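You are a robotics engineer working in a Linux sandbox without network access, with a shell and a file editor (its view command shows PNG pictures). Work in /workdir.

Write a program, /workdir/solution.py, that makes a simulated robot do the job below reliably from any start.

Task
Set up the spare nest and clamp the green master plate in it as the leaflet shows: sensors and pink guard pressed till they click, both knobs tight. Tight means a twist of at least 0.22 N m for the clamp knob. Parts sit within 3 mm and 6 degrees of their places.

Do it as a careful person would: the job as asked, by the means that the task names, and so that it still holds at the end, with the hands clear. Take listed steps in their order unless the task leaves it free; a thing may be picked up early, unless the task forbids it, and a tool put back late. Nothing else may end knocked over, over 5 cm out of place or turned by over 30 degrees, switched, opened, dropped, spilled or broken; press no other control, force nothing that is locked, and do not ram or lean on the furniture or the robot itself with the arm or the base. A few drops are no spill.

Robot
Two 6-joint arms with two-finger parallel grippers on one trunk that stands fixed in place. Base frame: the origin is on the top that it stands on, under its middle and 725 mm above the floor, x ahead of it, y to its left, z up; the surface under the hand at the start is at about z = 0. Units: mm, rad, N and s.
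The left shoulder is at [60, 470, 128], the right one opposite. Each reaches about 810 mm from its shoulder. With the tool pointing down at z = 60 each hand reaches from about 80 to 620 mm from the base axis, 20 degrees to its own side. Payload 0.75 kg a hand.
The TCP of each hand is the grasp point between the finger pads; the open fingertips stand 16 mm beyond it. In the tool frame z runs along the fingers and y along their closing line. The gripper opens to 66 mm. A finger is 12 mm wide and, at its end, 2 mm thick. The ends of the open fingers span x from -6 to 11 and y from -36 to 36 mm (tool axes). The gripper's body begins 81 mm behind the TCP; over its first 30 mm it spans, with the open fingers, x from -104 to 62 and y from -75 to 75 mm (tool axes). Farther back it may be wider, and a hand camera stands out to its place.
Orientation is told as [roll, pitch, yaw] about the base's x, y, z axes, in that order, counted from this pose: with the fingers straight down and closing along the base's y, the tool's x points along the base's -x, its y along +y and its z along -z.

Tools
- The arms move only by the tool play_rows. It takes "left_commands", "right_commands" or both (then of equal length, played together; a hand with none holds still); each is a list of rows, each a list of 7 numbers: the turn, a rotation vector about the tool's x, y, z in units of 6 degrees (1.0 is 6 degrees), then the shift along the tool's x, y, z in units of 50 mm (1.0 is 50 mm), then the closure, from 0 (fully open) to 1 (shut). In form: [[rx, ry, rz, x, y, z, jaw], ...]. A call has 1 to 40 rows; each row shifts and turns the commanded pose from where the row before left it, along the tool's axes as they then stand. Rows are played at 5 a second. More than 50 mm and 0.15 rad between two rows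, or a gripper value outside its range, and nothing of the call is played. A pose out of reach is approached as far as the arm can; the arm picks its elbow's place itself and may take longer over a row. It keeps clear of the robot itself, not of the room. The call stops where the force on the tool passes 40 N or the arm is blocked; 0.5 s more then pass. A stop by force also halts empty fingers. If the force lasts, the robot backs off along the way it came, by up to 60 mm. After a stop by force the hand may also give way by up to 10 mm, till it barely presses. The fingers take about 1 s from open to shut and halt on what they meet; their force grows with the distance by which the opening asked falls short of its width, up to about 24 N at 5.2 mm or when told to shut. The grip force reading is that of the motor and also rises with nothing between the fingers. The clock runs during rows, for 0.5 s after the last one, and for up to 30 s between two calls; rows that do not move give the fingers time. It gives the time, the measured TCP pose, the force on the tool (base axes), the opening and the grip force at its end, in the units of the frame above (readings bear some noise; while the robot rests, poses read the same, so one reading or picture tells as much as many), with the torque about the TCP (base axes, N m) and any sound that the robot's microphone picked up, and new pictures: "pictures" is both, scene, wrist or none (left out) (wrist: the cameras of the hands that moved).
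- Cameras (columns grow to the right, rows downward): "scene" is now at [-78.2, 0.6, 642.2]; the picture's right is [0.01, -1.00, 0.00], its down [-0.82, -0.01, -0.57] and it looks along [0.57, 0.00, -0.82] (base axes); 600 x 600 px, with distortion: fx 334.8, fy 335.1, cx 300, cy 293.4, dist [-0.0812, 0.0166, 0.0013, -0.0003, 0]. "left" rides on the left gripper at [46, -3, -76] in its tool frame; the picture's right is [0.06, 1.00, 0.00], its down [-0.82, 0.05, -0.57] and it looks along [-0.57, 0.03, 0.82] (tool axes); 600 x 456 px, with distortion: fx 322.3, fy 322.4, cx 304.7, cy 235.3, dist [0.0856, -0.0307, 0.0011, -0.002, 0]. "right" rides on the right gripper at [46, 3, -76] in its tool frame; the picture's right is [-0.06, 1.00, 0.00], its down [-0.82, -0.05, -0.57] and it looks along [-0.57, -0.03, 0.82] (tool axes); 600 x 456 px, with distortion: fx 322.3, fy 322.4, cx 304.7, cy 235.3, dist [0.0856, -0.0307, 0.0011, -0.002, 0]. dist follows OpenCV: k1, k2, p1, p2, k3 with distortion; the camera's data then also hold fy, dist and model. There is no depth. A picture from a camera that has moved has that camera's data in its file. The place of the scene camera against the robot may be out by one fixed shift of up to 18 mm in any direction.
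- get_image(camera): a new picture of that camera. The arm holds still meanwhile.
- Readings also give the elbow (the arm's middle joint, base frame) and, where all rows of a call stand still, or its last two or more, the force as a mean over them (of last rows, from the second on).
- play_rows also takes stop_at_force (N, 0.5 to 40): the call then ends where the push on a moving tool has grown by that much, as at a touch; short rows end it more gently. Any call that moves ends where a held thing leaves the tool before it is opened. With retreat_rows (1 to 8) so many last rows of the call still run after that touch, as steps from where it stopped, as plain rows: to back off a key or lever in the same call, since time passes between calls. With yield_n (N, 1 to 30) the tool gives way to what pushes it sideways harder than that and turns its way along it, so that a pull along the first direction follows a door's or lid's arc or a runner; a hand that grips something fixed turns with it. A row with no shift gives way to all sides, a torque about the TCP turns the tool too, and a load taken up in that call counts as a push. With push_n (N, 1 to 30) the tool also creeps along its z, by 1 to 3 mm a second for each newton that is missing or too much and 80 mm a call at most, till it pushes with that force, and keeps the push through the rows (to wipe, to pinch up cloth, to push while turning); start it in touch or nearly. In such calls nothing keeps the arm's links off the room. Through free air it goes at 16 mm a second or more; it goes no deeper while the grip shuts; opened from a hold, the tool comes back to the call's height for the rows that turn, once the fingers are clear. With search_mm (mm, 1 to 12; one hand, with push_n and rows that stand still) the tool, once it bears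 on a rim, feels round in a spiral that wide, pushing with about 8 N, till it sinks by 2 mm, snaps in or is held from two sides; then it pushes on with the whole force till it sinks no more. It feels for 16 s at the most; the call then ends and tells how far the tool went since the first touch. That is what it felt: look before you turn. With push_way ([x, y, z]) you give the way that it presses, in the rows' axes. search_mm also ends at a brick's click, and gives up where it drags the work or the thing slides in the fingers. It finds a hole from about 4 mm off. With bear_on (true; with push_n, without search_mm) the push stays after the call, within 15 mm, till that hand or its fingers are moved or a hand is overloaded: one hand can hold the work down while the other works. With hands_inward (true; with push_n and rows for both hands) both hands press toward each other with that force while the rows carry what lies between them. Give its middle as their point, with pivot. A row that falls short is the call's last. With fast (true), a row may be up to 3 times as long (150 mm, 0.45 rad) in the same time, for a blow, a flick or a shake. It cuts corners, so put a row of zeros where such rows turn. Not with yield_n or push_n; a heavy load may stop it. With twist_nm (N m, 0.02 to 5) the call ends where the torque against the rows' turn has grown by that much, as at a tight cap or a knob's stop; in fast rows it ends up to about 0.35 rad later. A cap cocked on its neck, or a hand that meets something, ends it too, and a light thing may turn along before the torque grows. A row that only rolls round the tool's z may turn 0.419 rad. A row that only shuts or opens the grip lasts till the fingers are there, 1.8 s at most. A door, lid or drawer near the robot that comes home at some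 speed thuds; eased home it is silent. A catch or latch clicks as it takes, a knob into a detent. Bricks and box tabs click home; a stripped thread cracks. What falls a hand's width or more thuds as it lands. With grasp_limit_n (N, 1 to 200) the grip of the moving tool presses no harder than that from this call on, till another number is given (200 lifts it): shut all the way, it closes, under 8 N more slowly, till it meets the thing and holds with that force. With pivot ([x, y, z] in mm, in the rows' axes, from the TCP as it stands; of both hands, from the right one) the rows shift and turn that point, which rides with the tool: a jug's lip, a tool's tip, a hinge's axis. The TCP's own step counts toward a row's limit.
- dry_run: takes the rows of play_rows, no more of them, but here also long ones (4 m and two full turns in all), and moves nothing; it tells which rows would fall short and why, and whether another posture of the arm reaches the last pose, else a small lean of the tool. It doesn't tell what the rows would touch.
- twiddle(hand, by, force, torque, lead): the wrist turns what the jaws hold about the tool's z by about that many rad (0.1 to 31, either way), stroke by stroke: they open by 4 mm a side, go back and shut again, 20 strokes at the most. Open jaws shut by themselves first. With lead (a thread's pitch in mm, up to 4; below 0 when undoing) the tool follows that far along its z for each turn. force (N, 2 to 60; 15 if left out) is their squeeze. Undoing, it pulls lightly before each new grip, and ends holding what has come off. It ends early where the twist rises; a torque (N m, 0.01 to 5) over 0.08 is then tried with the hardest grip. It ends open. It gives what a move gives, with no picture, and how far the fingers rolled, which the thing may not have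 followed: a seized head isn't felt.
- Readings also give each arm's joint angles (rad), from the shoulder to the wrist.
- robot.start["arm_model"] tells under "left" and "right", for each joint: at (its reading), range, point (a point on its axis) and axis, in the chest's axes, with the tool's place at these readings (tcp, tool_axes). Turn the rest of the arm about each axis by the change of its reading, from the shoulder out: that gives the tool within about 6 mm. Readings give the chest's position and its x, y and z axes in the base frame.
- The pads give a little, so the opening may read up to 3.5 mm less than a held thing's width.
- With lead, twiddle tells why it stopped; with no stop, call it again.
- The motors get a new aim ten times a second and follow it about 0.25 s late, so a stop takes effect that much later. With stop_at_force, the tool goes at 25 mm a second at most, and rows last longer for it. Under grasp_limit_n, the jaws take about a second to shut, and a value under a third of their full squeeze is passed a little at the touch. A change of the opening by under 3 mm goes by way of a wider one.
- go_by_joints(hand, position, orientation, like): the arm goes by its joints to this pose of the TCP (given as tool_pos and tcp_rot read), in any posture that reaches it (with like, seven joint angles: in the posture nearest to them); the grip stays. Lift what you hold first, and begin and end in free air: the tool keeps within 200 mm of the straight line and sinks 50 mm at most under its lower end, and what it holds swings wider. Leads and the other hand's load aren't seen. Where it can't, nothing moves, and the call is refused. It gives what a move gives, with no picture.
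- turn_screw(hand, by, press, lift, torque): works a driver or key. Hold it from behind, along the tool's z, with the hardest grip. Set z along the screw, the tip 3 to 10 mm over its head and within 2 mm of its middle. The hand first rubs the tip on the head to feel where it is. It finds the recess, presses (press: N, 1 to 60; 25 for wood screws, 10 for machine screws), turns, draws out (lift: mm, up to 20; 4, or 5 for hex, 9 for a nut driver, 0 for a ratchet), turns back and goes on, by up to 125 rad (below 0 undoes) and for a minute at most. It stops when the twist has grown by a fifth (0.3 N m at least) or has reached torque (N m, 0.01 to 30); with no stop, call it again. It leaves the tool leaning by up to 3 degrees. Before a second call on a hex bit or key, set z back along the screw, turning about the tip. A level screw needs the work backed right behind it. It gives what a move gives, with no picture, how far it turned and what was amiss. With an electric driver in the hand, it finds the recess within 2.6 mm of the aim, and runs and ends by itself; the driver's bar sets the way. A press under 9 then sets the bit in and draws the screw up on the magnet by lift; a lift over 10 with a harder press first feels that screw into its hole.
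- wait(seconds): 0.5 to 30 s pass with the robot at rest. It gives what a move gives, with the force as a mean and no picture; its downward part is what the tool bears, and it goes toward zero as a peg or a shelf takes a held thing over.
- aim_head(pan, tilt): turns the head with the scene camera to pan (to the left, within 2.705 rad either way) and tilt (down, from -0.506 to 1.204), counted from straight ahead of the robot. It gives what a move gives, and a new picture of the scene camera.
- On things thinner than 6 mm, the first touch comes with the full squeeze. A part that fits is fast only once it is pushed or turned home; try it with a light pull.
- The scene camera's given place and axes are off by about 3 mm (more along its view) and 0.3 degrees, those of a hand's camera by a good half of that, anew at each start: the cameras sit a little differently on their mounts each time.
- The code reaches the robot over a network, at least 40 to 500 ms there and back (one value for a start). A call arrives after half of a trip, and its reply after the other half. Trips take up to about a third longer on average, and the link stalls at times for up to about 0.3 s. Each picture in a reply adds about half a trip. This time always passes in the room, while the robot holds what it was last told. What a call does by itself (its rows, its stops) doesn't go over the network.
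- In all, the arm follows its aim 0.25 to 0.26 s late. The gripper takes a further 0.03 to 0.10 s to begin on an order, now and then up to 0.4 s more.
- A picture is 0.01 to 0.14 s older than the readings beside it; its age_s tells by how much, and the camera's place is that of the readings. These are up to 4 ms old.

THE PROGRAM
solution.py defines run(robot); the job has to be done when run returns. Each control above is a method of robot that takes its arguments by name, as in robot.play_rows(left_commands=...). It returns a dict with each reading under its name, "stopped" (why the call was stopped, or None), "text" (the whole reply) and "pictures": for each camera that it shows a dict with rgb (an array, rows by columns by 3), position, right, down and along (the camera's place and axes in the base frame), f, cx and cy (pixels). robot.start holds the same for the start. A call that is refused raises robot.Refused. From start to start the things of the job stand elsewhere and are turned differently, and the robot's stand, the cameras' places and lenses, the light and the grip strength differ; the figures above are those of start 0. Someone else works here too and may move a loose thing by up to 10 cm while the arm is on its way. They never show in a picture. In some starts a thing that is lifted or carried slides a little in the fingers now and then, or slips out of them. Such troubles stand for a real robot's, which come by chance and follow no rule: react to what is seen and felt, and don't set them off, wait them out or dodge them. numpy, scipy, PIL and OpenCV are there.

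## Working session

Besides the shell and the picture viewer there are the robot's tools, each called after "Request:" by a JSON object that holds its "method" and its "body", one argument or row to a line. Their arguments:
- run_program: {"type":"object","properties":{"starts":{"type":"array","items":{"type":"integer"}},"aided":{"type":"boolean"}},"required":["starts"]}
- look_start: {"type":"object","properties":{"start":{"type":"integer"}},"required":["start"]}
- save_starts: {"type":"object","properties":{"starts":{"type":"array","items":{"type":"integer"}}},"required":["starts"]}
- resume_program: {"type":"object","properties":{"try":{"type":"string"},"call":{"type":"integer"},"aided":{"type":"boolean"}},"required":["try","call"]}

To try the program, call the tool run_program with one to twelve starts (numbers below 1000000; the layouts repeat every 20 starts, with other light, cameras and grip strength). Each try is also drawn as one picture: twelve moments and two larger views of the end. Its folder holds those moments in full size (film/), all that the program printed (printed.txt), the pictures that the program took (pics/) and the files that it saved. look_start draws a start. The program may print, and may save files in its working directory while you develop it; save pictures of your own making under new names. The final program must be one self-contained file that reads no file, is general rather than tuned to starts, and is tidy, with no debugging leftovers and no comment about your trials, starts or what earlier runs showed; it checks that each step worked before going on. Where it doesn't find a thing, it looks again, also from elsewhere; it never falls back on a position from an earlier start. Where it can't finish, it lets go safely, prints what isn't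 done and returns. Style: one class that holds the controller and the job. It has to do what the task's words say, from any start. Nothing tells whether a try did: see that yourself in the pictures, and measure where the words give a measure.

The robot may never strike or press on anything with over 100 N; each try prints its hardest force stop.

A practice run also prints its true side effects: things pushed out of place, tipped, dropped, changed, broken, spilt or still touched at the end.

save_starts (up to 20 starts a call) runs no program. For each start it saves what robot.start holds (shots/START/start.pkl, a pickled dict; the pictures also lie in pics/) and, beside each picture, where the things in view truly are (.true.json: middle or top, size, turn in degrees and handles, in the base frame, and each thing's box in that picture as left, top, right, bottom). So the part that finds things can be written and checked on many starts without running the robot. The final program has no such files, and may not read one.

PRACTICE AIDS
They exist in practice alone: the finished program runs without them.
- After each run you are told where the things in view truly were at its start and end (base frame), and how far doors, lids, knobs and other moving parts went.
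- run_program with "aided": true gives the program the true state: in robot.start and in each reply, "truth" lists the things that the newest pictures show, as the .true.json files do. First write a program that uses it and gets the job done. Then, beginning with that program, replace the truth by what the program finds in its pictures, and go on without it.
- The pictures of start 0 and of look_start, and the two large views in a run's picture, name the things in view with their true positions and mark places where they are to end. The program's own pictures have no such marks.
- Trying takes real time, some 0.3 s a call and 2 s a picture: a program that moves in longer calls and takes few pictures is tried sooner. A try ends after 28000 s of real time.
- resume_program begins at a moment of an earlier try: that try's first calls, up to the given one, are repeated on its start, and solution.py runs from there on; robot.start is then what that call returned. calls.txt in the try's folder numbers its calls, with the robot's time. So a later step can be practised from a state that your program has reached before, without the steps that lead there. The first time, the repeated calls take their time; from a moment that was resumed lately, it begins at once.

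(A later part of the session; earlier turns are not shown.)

```bash
cd /workdir && ls && wc -l src/* dev/* && cat src/a_math.py && cat src/b_shapes.py
```

```text
__pycache__
dev
dry.sh
exp
lib
mk.sh
pics
runs
sheet.py
shots
solution.py
src
start0
tmp
  134 src/a_math.py
  161 src/b_shapes.py
  163 src/c_vision.py
   31 src/d_kinds.py
   60 src/e_gripper.py
   10 src/l_const.py
  253 src/m_job.py
  127 src/n_handle.py
   39 dev/aid.py
   11 dev/dry.py
   23 dev/rec.py
   64 dev/util.py
 1076 total
"""Sets up the spare nest and clamps the master plate in it, in the order of the leaflet.

Units are mm, rad, N and s. Poses are 4 x 4 matrices. The work frame is the robot's base frame
as the scene camera sees it, with the bench at z = 0. Both arms are calibrated on the nest's own
markings, and every part is measured with the hand cameras before and after it is moved.
"""
from types import SimpleNamespace

import cv2
import numpy as np
from scipy.optimize import least_squares
from scipy.spatial.transform import Rotation

# ---------------------------------------------------------------------------- poses

UP = np.array([0.0, 0.0, 1.0])


def shift(x=0.0, y=0.0, z=0.0):
    pose = np.eye(4)
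    pose[:3, 3] = x, y, z
    return pose


def turn(x=0.0, y=0.0, z=0.0):
    """The pose that turns by this rotation vector."""
    pose = np.eye(4)
    pose[:3, :3] = cv2.Rodrigues(np.array([x, y, z], float))[0]
    return pose


def inverse(pose):
    back = np.eye(4)
    back[:3, :3] = pose[:3, :3].T
    back[:3, 3] = -pose[:3, 3] @ pose[:3, :3]
    return back


def carry(pose, points):
    return np.asarray(points, float) @ pose[:3, :3].T + pose[:3, 3]


def rotation_vector(matrix):
    return Rotation.from_matrix(matrix[:3, :3]).as_rotvec()


def nudged(pose, step):
    """The pose shifted by step[:3] and turned about its own origin by step[3:], in outer axes."""
    moved = turn(*step[3:]) @ pose
    moved[:3, 3] = pose[:3, 3] + step[:3]
    return moved


def difference(pose, origin):
    """The step that nudges origin to pose."""
    return np.r_[pose[:3, 3] - origin[:3, 3], rotation_vector(pose[:3, :3] @ origin[:3, :3].T)]


def unit(vector):
    return vector / (np.linalg.norm(vector, axis=-1, keepdims=True) + 1e-12)


def heading(pose):
    return np.arctan2(pose[1, 0], pose[0, 0])


# ---------------------------------------------------------------------------- arms

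HANDS = ("right", "left")
OTHER = {"right": "left", "left": "right"}
TOOL_DOWN = np.diag([-1.0, 1.0, -1.0, 1.0])
UPPER_ARM, FOREARM, HAND_LENGTH = np.array([59.5, 0.0, 300.0]), 300.0, 199.7
JOINT_LOW = np.array([-2.9, -1.6, 0.45, -2.9, 0.2, -2.9])
JOINT_HIGH = np.array([2.9, 1.15, 2.95, 2.9, 2.12, 2.9])
SMALLEST_MOVE = np.array([0.3, 3.0, 1.5, 0.5, 0.5, 0.5]) / 1000
FULL_OPENING = 66.0


def arm_frames(shoulder, q):
    """The frames of the upper arm, the forearm and the tool."""
    upper = shift(*shoulder) @ turn(z=q[0]) @ turn(y=q[1])
    fore = upper @ shift(*UPPER_ARM) @ turn(y=q[2])
    tool = fore @ shift(z=FOREARM) @ turn(z=q[3]) @ turn(y=q[4]) @ turn(z=q[5]) @ shift(z=HAND_LENGTH)
    return upper, fore, tool


def joints_for(shoulder, tool):
    """The joint angles (elbow up) for this tool pose; stretched if it is out of reach."""
    wrist = tool[:3, 3] - HAND_LENGTH * tool[:3, 2] - shoulder
    upper, crook = np.linalg.norm(UPPER_ARM), np.arctan2(UPPER_ARM[0], UPPER_ARM[2])
    bend = np.arccos(np.clip((wrist @ wrist - upper ** 2 - FOREARM ** 2) / (2 * upper * FOREARM), -1, 1))
    waist = np.arctan2(wrist[1], wrist[0])
    lean = (np.arctan2(np.hypot(*wrist[:2]), wrist[2]) - crook
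            - np.arctan2(FOREARM * np.sin(bend), upper + FOREARM * np.cos(bend)))
    rest = (turn(z=waist) @ turn(y=lean + bend + crook)).T @ tool
    return np.array([waist, lean, bend + crook, np.arctan2(rest[1, 2], rest[0, 2]),
                     np.arccos(np.clip(rest[2, 2], -1, 1)), np.arctan2(rest[2, 1], -rest[2, 0])])


def weight_torques(q):
    """Roughly what the arm's own weight asks of each joint, in N m."""
    hand = 0.8 * (np.sin(q[1] + q[2]) * np.cos(q[4]) + np.cos(q[1] + q[2]) * np.sin(q[4]) * np.cos(q[3]))
    elbow = 4.0 * np.sin(q[1] + q[2]) + hand
    return np.array([0, 7.1 * np.sin(q[1] + 0.196) + elbow, elbow, 0, hand, 0])


def dead_band(q):
    """By how much the command must lead each joint to move it backwards and forwards."""
    load = weight_torques(q)
    backwards = np.array([-2, -12 - 4.2 * load[1], -15, -3.5, -4 - 6 * load[4], -2.5])
    forwards = np.array([2, 3 - 0.75 * load[1], 3, 3.5, 4 - 6 * load[4], 2.5])
    return backwards / 1000, forwards / 1000


# An arm's errors: joint zeros, bending under load, the shoulder's place, the camera's seat.
ERROR_SPREAD = np.r_[[0.03, 0.02, 0.02, 0.05, 0.05, 0.05], [0.001, 0.002, 0.005],
                     [12, 12, 8], [1.3, 1.3, 1.3], [0.003, 0.003, 0.003]]


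def joint_errors(errors, q):
    return errors[:6] + np.array([0, errors[6], errors[7], 0, errors[8], 0]) * (weight_torques(q) - [0, 7, 4, 0, 0, 0])


def true_tool(shoulder, errors, q):
    return arm_frames(shoulder + errors[9:12], q + joint_errors(errors, q))[2]


def tool_reading(reply, hand):
    pose = np.eye(4)
    pose[:3, :3] = Rotation.from_euler("xyz", reply[hand + "_tcp_rot"]).as_matrix()
    pose[:3, 3] = reply[hand + "_tool_pos"]
    return pose @ TOOL_DOWN


# ---------------------------------------------------------------------------- shapes
#
# A solid is a row (round, x, y, foot, top, a, b): an upright cone with the radii a and b at its
# foot and top, or a box with the half sides a and b. A crease is a sample of a visible edge:
# its point, its tangent, the normals of its two faces and the change of tone outward across it
# (zero where that depends on the light).

BRIGHTER, DARKER, LESS_RED, ANY_TONE = (1, 0, 0), (-1, 0, 0), (0, -1, 0), (0, 0, 0)


def creases(points, tangents, one_face, other_face, tone=ANY_TONE):
    return np.stack(np.broadcast_arrays(points, tangents, one_face, other_face, np.array(tone, float)), 1)


def spokes(count):
    angles = (np.arange(count) + 0.5) * 2 * np.pi / count
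    return np.c_[np.cos(angles), np.sin(angles), np.zeros(count)]


def ring(x, y, z, radius, tone=ANY_TONE, face=UP):
    """A circle on a level face."""
    out = spokes(int(12 + 1.5 * radius))
    return creases([x, y, z] + radius * out, np.cross(UP, out), face, face, tone)


def line(start, end, one_face=UP, other_face=UP, tone=ANY_TONE, spacing=3.5):
    start, end = np.array(start, float), np.array(end, float)
    count = int(np.clip(np.linalg.norm(end - start) / spacing, 2, 24))
    shares = (np.arange(count)[:, None] + 1) / (count + 1)
    return creases(start + shares * (end - start), unit(end - start), one_face, other_face, tone)


def corners(x, y, z, a, b):
    return np.array([[x - a, y - b, z], [x + a, y - b, z], [x + a, y + b, z], [x - a, y + b, z]], float)


def polygon(points, tone):
    """An anticlockwise outline on a top face."""
    return np.concatenate([line(a, b, tone=tone) for a, b in zip(points, np.roll(points, -1, 0))])


def hull_points(solid):
    is_round, x, y, foot, top, a, b = solid
    if is_round:
        return np.r_[[x, y, foot] + a * spokes(16), [x, y, top] + b * spokes(16)]
    return np.r_[corners(x, y, foot, a, b), corners(x, y, top, a, b)]


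def shape_of(solids=(), marks=(), colour=None):
    solids = np.array(solids, float).reshape(-1, 7)
    hull = np.concatenate([np.zeros((0, 3)), *map(hull_points, solids)])
    return SimpleNamespace(solids=solids, creases=np.concatenate([np.zeros((0, 5, 3)), *marks]), hull=hull,
                           bounds=(hull.min(0, initial=np.inf), hull.max(0, initial=-np.inf)),
                           colours=[colour] * len(solids))


def joined(*shapes):
    whole = shape_of(np.concatenate([shape.solids for shape in shapes]), [shape.creases for shape in shapes])
    whole.colours = [colour for shape in shapes for colour in shape.colours]
    return whole


def turned(profile, colour=None, x=0.0, y=0.0):
    """A turned body from its (radius, height) corners, foot first."""
    profile = np.array([(0, profile[0][1]), *profile, (0, profile[-1][1])], float)
    slopes = unit(np.diff(profile, axis=0))
    rims = []
    for (radius, z), below, above in zip(profile[1:-1], slopes, slopes[1:]):
        if below @ above < 0.85:
            out = spokes(int(12 + 2 * radius))
            faces = [out * slope[1] - UP * slope[0] for slope in (below, above)]
            rims.append(creases([x, y, z] + radius * out, np.cross(UP, out), *faces))
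    cones = [(1, x, y, z0, z1, r0, r1) for (r0, z0), (r1, z1) in zip(profile, profile[1:]) if z1 > z0]
    return shape_of(cones, rims, colour)


def box(length, width, height, colour=None, x=0.0, y=0.0, z=0.0):
    foot, edges = corners(x, y, z, length / 2, width / 2), []
    sides = np.array([[0, -1, 0], [1, 0, 0], [0, 1, 0], [-1, 0, 0]], float)
    for i, (a, b) in enumerate(zip(foot, np.roll(foot, -1, 0))):
        edges += [line(a, b, sides[i], -UP), line(a + height * UP, b + height * UP, sides[i], UP),
                  line(a, a + height * UP, sides[i], sides[i - 1])]
    return shape_of([(0, x, y, z, z + height, length / 2, width / 2)], edges, colour)


def bores(height, *holes):
    """The mouths of holes (x, radius) that go right through."""
    return shape_of(marks=[ring(x, 0, z, radius, face=face)
                           for x, radius in holes for z, face in ((height, UP), (0, -UP))])


def distance(shape, points):
    """How far points (in the shape's axes) lie outside the shape; negative inside."""
    is_round, x, y, foot, top, a, b = shape.solids.T
    dx, dy, z = np.abs(points[..., :1] - x), np.abs(points[..., 1:2] - y), points[..., 2:]
    radius = a + (b - a) * np.clip((z - foot) / (top - foot), 0, 1)
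    gaps = np.stack([np.where(is_round, np.hypot(dx, dy) - radius, dx - a),
                     np.where(is_round, -np.inf, dy - b), np.maximum(foot - z, z - top)])
    return (np.linalg.norm(np.maximum(gaps, 0), axis=0) + np.minimum(gaps.max(0), 0)).min(-1)


def surface_points(shape):
    sides = [side for eye in 1000 * spokes(3) for side in limbs(shape, eye)]
    return np.r_[shape.hull, np.concatenate([shape.creases, *sides])[::2, 0]]


def limbs(shape, eye):
    """The lines along which the round solids turn out of sight."""
    lines = []
    for _, x, y, foot, top, a, b in shape.solids[(shape.solids[:, 0] > 0) & (shape.solids[:, 4] > shape.solids[:, 3] + 4)]:
        grazing = (a + (b - a) * (eye[2] - foot) / (top - foot)) / (np.hypot(eye[0] - x, eye[1] - y) + 1e-9)
        if abs(grazing) < 0.95:
            for angle in np.arctan2(eye[1] - y, eye[0] - x) + np.arccos(grazing) * np.array([-1, 1]):
                out = np.array([np.cos(angle), np.sin(angle), 0])
                ends = [x, y, foot] + a * out, [x, y, top] + b * out
                lines.append(line(*ends, unit(eye - ends[0]), unit(eye - ends[0]), spacing=2.5))
    return lines


# ---------------------------------------------------------------------------- the kit

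NEST_TOP, NEST_FLOOR = 15.0, 5.0
SOCKETS = [(34.7, -44.8), (-49.9, -34.9)]
POCKETS = {"long block": (89.2, 54.6, 7.2, 35.9), "medium block": (6.6, 67.6, 9.2, 28.0),
           "short block": (-76.9, 77.5, 11.2, 20.1)}
PIN_HOLES = [(-115.65, 21.3), (-115.65, -95.1), (94.0, -95.1)]
POST_HOLES = [(126.5, 49.6), (126.5, -39.9)]
STUD_X, STUD_Y, DOWEL_Y, STUD_TOP = 9.5, 132.0, 157.0, 85.0


def nest_shape():
    marks = [polygon(corners(-0.4, 0, NEST_TOP, 144.2, 174.2), DARKER),
             ring(-79.9, 142.1, NEST_TOP, 21.75, DARKER), ring(-79.9, 142.1, NEST_TOP, 23.75, BRIGHTER)]
    marks += [polygon(corners(x, y, NEST_TOP, a, b), BRIGHTER) for x, y, a, b in POCKETS.values()]
    marks += [ring(x, y, NEST_TOP, 10.1, LESS_RED) for x, y in SOCKETS]
    marks += [ring(x, y, NEST_TOP, 4.95, BRIGHTER) for x, y in PIN_HOLES]
    marks += [ring(x, y, NEST_TOP, 3.7, BRIGHTER) for x, y in POST_HOLES]
    marks += [ring(x, y, NEST_TOP, radius, tone) for x, y, _ in corners(0, 0, 0, 126.65, 157.2)
              for radius, tone in ((2.2, BRIGHTER), (5.8, DARKER))]
    studs = [turned([(3.75, NEST_TOP), (3.75, STUD_TOP - 0.8), (3.0, STUD_TOP)], "grey", STUD_X, side * STUD_Y)
             for side in (-1, 1)]
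    dowels = [shape_of([(1, STUD_X, side * DOWEL_Y, NEST_TOP, 71.5, 2.8, 2.8)], colour="grey") for side in (-1, 1)]
    return joined(shape_of([(0, 0, 0, 0, NEST_TOP, 144.5, 174.5)], marks, "grey"), *studs, *dowels)


NEST = nest_shape()
SHAPES = {
    "sensor": joined(turned([(5, 0), (5, 10), (8.5, 10), (8.5, 15)], "steel"), turned([(8, 15), (8, 45)], "orange")),
    "long block": box(72, 14, 50, "grey"),
    "medium block": box(56, 18, 50, "grey"),
    "short block": box(40, 22, 50, "grey"),
    "pin": turned([(4.5, 0), (4.5, 10), (13.5, 10), (13.5, 13), (7.5, 13), (7.5, 50), (4.5, 50), (4.5, 53), (2, 58.5)], "steel"),
    "post": turned([(3.4, 0), (3.4, 10), (8, 10), (8, 55), (3.5, 71)], "white"),
    "pillar": joined(box(53, 24, 43, "black"), bores(43, (-12.5, 4.5), (12.5, 4.5))),
    "finger": joined(box(71, 22, 10, "red"), bores(10, (0, 4.5), (25, 3.5))),
    "collar": joined(turned([(11, 0), (11, 9)], "brass"), bores(9, (0, 4.4))),
    "knob": turned([(8, 0), (8, 12), (17, 12), (17, 23), (14, 26)], "black"),
    "guard": turned([(13, 0), (13, 20)], "pink"),
}
```

```bash
cd /workdir && cat src/c_vision.py src/d_kinds.py src/e_gripper.py src/l_const.py
```

```text
# ---------------------------------------------------------------------------- cameras

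TONE_AXES = np.array([[1 / 3, 0.45, -0.25], [1 / 3, 0.0, 0.5], [1 / 3, -0.45, -0.25]], np.float32)


def camera_pose(picture):
    pose = shift(*picture["position"])
    pose[:3, :3] = Rotation.from_matrix(np.array([picture[axis] for axis in ("right", "down", "along")]).T).as_matrix()
    return pose


def view_of(picture, pose):
    """A picture as brightness, redness and greenness, with its camera and a mask of usable pixels."""
    rgb = np.asarray(picture["rgb"], np.float32)
    free = np.zeros(rgb.shape[:2], np.float32)
    free[2:-2, 2:-2] = 1
    return SimpleNamespace(rgb=rgb, tones=rgb @ TONE_AXES, free=free, pose=pose, lens=np.array(picture["dist"], float),
                           focal=np.array([picture["f"], picture["fy"]]), centre=np.array([picture["cx"], picture["cy"]]))


def project(view, points):
    pose = view.pose.astype(points.dtype)
    seen = (points - pose[:3, 3]) @ pose[:3, :3]
    depth = np.maximum(seen[..., 2], 1.0)
    x, y = np.clip(seen[..., 0] / depth, -5, 5), np.clip(seen[..., 1] / depth, -5, 5)
    spread = np.minimum(x * x + y * y, 2.0)
    (k1, k2, p1, p2, _), (fx, fy), (cx, cy) = view.lens.tolist(), view.focal.tolist(), view.centre.tolist()
    scale = 1 + spread * (k1 + k2 * spread) + 2 * (p1 * y + p2 * x)
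    return np.stack([(x * scale + p2 * spread) * fx + cx, (y * scale + p1 * spread) * fy + cy], -1)


def rays(view, pixels):
    matrix = np.r_[np.c_[np.diag(view.focal), view.centre], [[0, 0, 1]]]
    flat = cv2.undistortPoints(np.array(pixels, float).reshape(-1, 1, 2), matrix, view.lens)[:, 0]
    return np.c_[flat, np.ones(len(flat))] @ view.pose[:3, :3].T


def at_height(view, pixels, z):
    ways = rays(view, pixels)
    return view.pose[:3, 3] + ways * ((z - view.pose[2, 3]) / np.minimum(ways[:, 2], -1e-3))[:, None]


def sample(image, pixels):
    flat = pixels.reshape(-1, 2).astype(np.float32)
    padded = np.resize(flat, (len(flat) // 1000 + 1, 1000, 2))
    values = cv2.remap(image, padded, None, cv2.INTER_LINEAR, borderMode=cv2.BORDER_REPLICATE)
    return values.reshape(-1, *image.shape[2:])[:len(flat)].reshape(*pixels.shape[:-1], *image.shape[2:])


def paint_hull(image, pixels, value):
    cv2.fillConvexPoly(image, cv2.convexHull(np.round(pixels * 8).astype(np.int32)), value, shift=3)


def pixels_and_normals(view, points, tangents):
    pixels = project(view, points)
    along = unit(project(view, points + 0.2 * tangents) - pixels)
    return pixels, np.stack([-along[..., 1], along[..., 0]], -1)


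# ---------------------------------------------------------------------------- fitting shapes to edges


def outline(view, shape, pose, others=()):
    """The creases of the shape that the view should show, past itself and the other things."""
    eye = carry(inverse(pose), view.pose[:3, 3])
    edges = np.concatenate([shape.creases, *limbs(shape, eye)])
    ways = unit(eye - edges[:, 0])
    shown = np.maximum((edges[:, 2] * ways).sum(1), (edges[:, 3] * ways).sum(1)) > 0.05
    shown &= sample(view.free, project(view, carry(pose, edges[:, 0]))) > 0.99
    edges, ways = edges[shown], ways[shown]
    sight = edges[:, None, 0] + ways[:, None] * np.geomspace(1, 90, 22)[:, None]
    shown = distance(shape, sight).min(1) > -0.2 if len(shape.solids) else np.ones(len(edges), bool)
    for other in others:
        shown &= distance(other.shape, carry(inverse(other.pose) @ pose, sight[:, 4:])).min(1) > 1.0
    return edges[shown]


def tone_step(change, tones):
    """The size of a change of tone, counted along the expected one where that is known."""
    return np.where(tones.any(-1), (change * tones).sum(-1), np.linalg.norm(change, axis=-1))


def best_poses(view, edges, poses, blur, count=1):
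    """Of many candidate poses, those whose outline lies best on the picture's edges."""
    tones = cv2.GaussianBlur(view.tones, (0, 0), blur)
    edges = edges[::len(edges) // 130 + 1].astype(np.float32)
    scores = []
    for batch in np.array_split(poses.astype(np.float32), len(poses) // 300 + 1):
        points, tangents = (edges[:, i] @ batch[:, :3, :3].transpose(0, 2, 1) for i in (0, 1))
        pixels, normals = pixels_and_normals(view, points + batch[:, None, :3, 3], tangents)
        outer, inner = sample(tones, pixels + blur * normals), sample(tones, pixels - blur * normals)
        steps = tone_step(outer - inner, edges[:, 4]) / (np.maximum(outer[..., 0], inner[..., 0]) + 20)
        scores.append((np.tanh(steps / 0.12) * sample(view.free, pixels)).sum(1))
    return poses[np.argsort(-np.concatenate(scores))[:count]]


def match_edges(view, edges, pose, reach):
    """For each crease, the nearest strong edge across it: its pixel, normal and whether there is one."""
    pixels, normals = pixels_and_normals(view, carry(pose, edges[:, 0]), edges[:, 1] @ pose[:3, :3].T)
    offsets = np.arange(-reach - 1, reach + 1.01, 0.5)
    across = pixels[:, None] + normals[:, None] * offsets[:, None]
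    aside = 0.7 * normals[:, None, ::-1] * [1, -1]
    profile = (sample(view.tones, across + aside) + sample(view.tones, across - aside)) / 2
    steps = tone_step(profile[:, 2:] - profile[:, :-2], edges[:, None, 4]) / (profile[..., :1].mean(1) + 20)
    peaks = (steps[:, 1:-1] >= steps[:, :-2]) & (steps[:, 1:-1] > steps[:, 2:])
    merit = peaks * np.sqrt(np.maximum(steps[:, 1:-1], 0)) * np.exp(-0.5 * (offsets[2:-2] / reach) ** 2)
    best, rows = merit.argmax(1), np.arange(len(edges))
    before, peak, after = (steps[rows, best + i] for i in range(3))
    offset = offsets[best + 2] + 0.25 * np.clip((before - after) / np.minimum(before - 2 * peak + after, -1e-6), -1, 1)
    found = peaks[rows, best] & (peak > 0.025) & (sample(view.free, across[:, [0, -1]]).min(1) > 0.99)
    return pixels + normals * offset[:, None], normals, found


def fit_shape(views, shape, expected, spread, pivot, others=(), start=None, reaches=(5, 3, 2, 1.5)):
    """Moves the shape onto the edges in the views, held to the expected pose by the given spread.

    Gives the pose, the share and number of creases that lie on an edge, and the covariance of
    the step about the pivot (a point in outer axes).
    """
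    spread = np.asarray(spread, float)
    origin = shift(*pivot)
    local = inverse(origin) @ expected
    step = np.zeros(6) if start is None else difference(start @ inverse(local), origin)
    pose = nudged(origin, step) @ local
    probes = np.diag([0.1] * 3 + [0.001] * 3)
    for reach in reaches:
        matches = []
        for view in views:
            edges = outline(view, shape, pose, others)
            matches.append((view, edges[:, 0], *match_edges(view, edges, pose, reach)))
        found = np.concatenate([match[4] for match in matches])

        def misses(trial):
            trial_pose = nudged(origin, trial) @ local
            return np.concatenate([((project(view, carry(trial_pose, points)) - pixels) * normals).sum(1)
                                   for view, points, pixels, normals, _ in matches])

        miss = misses(step)
        slopes = np.array([(misses(step + probe) - miss) / probe.max() for probe in probes]).T
        for width in reach * np.array([0.7, 0.5, 0.35, 0.3]):
            weighted = slopes.T * found / (1 + (miss / width) ** 2) ** 2
            information = weighted @ slopes + np.diag(spread ** -2)
            change = -np.linalg.solve(information, weighted @ miss + step / spread ** 2)
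            step, miss = step + change, miss + slopes @ change
        pose = nudged(origin, step) @ local
    on_edge = int((found & (np.abs(miss) < 0.8)).sum())
    return SimpleNamespace(pose=pose, share=on_edge / max(len(found), 1), count=on_edge, step=step,
                           covariance=np.linalg.inv(information))


def poses_around(pose, pivot, *ranges):
    """The pose nudged about the pivot by every combination of the six ranges of steps."""
    steps = np.stack(np.meshgrid(*ranges), -1).reshape(-1, 6)
    moves = np.tile(np.eye(4), (len(steps), 1, 1))
    moves[:, :3, :3] = Rotation.from_rotvec(steps[:, 3:]).as_matrix()
    moves[:, :3, 3] = pivot + steps[:, :3]
    return moves @ shift(*-pivot) @ pose


def span(limit, spacing):
    return np.arange(-round(limit / spacing), round(limit / spacing) + 1) * spacing


def kind_of(name, grips, flips=False, is_round=False, half_turn=True):
    """A kind of part. Each grip is (spot between the pads, how far toward the tips, closing axis, width)."""
    shape = SHAPES[name]
    middle = shift(z=shape.bounds[1][2] / 2)
    spins = np.arange(24) * np.pi / 12 if is_round else (0, np.pi) if half_turn else (0,)
    overturns = (np.eye(4), middle @ turn(x=np.pi) @ inverse(middle)) if flips else (np.eye(4),)
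    return SimpleNamespace(name=name, shape=shape, grips=grips, is_round=is_round, middle=middle[:3, 3],
                           symmetries=[turn(z=spin) @ overturn for overturn in overturns for spin in spins])


ACROSS, ALONG, BACKWARDS = np.eye(4), turn(z=np.pi / 2), turn(z=np.pi)
KINDS = {kind.name: kind for kind in (
    kind_of("sensor", [((0, 0, 32), 2, ACROSS, 16)], is_round=True),
    kind_of("long block", [((0, 0, 37), 0, ACROSS, 14)], flips=True),
    kind_of("medium block", [((0, 0, 37), 0, ACROSS, 18)], flips=True),
    kind_of("short block", [((0, 0, 37), 0, ACROSS, 22), ((0, 0, 37), 0, ALONG, 40)], flips=True),
    kind_of("pin", [((0, 0, 35), 0, ACROSS, 15)], is_round=True),
    kind_of("post", [((0, 0, 44), 0, ACROSS, 16)], is_round=True),
    kind_of("pillar", [((0, 0, 32), 0, ACROSS, 24)], flips=True),
    kind_of("finger", [((0, 0, 5), 12, ACROSS, 22), ((0, 0, 5), 12, BACKWARDS, 22)], flips=True, half_turn=False),
    kind_of("collar", [((0, 0, 4.5), 12.5, ACROSS, 22)], flips=True, is_round=True),
    kind_of("knob", [((0, 0, 20), 6, ACROSS, 34)], is_round=True),
    kind_of("guard", [((0, 0, 12), 7, ACROSS, 26)], is_round=True))}


def grasps_of(kind, pitches):
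    """The tool's poses in the part's axes, pitched about the closing axis."""
    return [SimpleNamespace(tool=shift(*spot) @ closing @ turn(y=pitch) @ TOOL_DOWN @ shift(z=-depth), width=width, pitch=pitch)
            for spot, depth, closing, width in kind.grips for pitch in pitches]


# ---------------------------------------------------------------------------- the gripper

FINGERTIP = 16.5
# Cross-sections (z, x from, x to, y from, y to) in tool axes; a finger's y counts from its pad.
FINGER_SECTIONS = [(FINGERTIP, -3, 8, 0, 3), (-6, -12, 16, 1, 12), (-42, -28, 28, 3, 27), (-66, -28, 28, 3, 27)]
BODY_SECTIONS = [[(-66, -25, 25, -75, 75), (-95, -25, 25, -75, 75)], [(-68, 25, 62, -15, 15), (-100, 25, 62, -15, 15)],
                 [(-88, -104, -25, -28, 28), (-135, -104, -25, -28, 28)], [(-95, -40, 40, -35, 35), (-240, -40, 40, -35, 35)]]


def skin(near, far, spacing):
    """Points on the surface between two cross-sections."""
    def filled(low, high):
        return np.linspace(low, high, int(np.max(np.abs(np.subtract(high, low))) / spacing) + 2)

    points = []
    for layer, (z, x0, x1, y0, y1) in enumerate(filled(near, far)):
        grid = np.stack(np.meshgrid(filled(x0, x1), filled(y0, y1), [z]), -1)[:, :, 0]
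        points += [grid.reshape(-1, 3)] if layer == 0 else [grid[0], grid[-1], grid[1:-1, 0], grid[1:-1, -1]]
    return np.concatenate(points)


FINGER_POINTS = np.concatenate([skin(near, far, spacing) for near, far, spacing
                                in zip(FINGER_SECTIONS, FINGER_SECTIONS[1:], (5, 9, 12))])
BODY_POINTS = np.concatenate([skin(near, far, spacing) for (near, far), spacing in zip(BODY_SECTIONS, (12, 12, 14, 25))])


def both_fingers(points, opening):
    outward = points + [0, opening / 2, 0]
    return outward, outward * [1, -1, 1]


def gripper_points(opening):
    return np.concatenate([*both_fingers(FINGER_POINTS, opening), BODY_POINTS])


def mask_fingers(view, tool, opening):
    blocked = np.zeros(view.free.shape, np.uint8)
    for finger in both_fingers(FINGER_POINTS[FINGER_POINTS[:, 2] > -50], opening):
        paint_hull(blocked, project(view, carry(tool, finger)), 1)
    view.free[cv2.dilate(blocked, np.ones((7, 7), np.uint8)) > 0] = 0


def reaching(shoulder, point, lean=0.0, roll=0.0):
    """The tool at the point, pointing down and leaning away from the shoulder."""
    bearing = np.arctan2(point[1] - shoulder[1], point[0] - shoulder[0])
    return shift(*point) @ turn(z=bearing) @ turn(y=-lean) @ TOOL_DOWN @ turn(z=roll)


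def clearance(points, things):
    """The least distance from the points to any of the things, as far as it is under 40 mm."""
    least = 40.0
    for thing in things:
        local = carry(inverse(thing.pose), points)
        low, high = thing.shape.bounds
        near = ((local > low - least) & (local < high + least)).all(1)
        if near.any():
            least = min(least, distance(thing.shape, local[near]).min())
    return least


# Views of the nest: how far short of its middle and aside of it, height, lean and roll.
CALIBRATION_VIEWS = [(150, 0, 220, 0.05, 0.0), (70, 0, 165, 0.3, 0.0), (130, 70, 150, 0.0, 0.9),
                     (130, -70, 150, 0.0, -0.9), (40, 0, 160, 0.25, 2.3), (160, 0, 135, -0.15, 0.0)]


APPROACH = 50.0
FINGER_PLAY = 12.0
PITCHES = np.radians(sorted(range(-60, 61, 6), key=abs))
```

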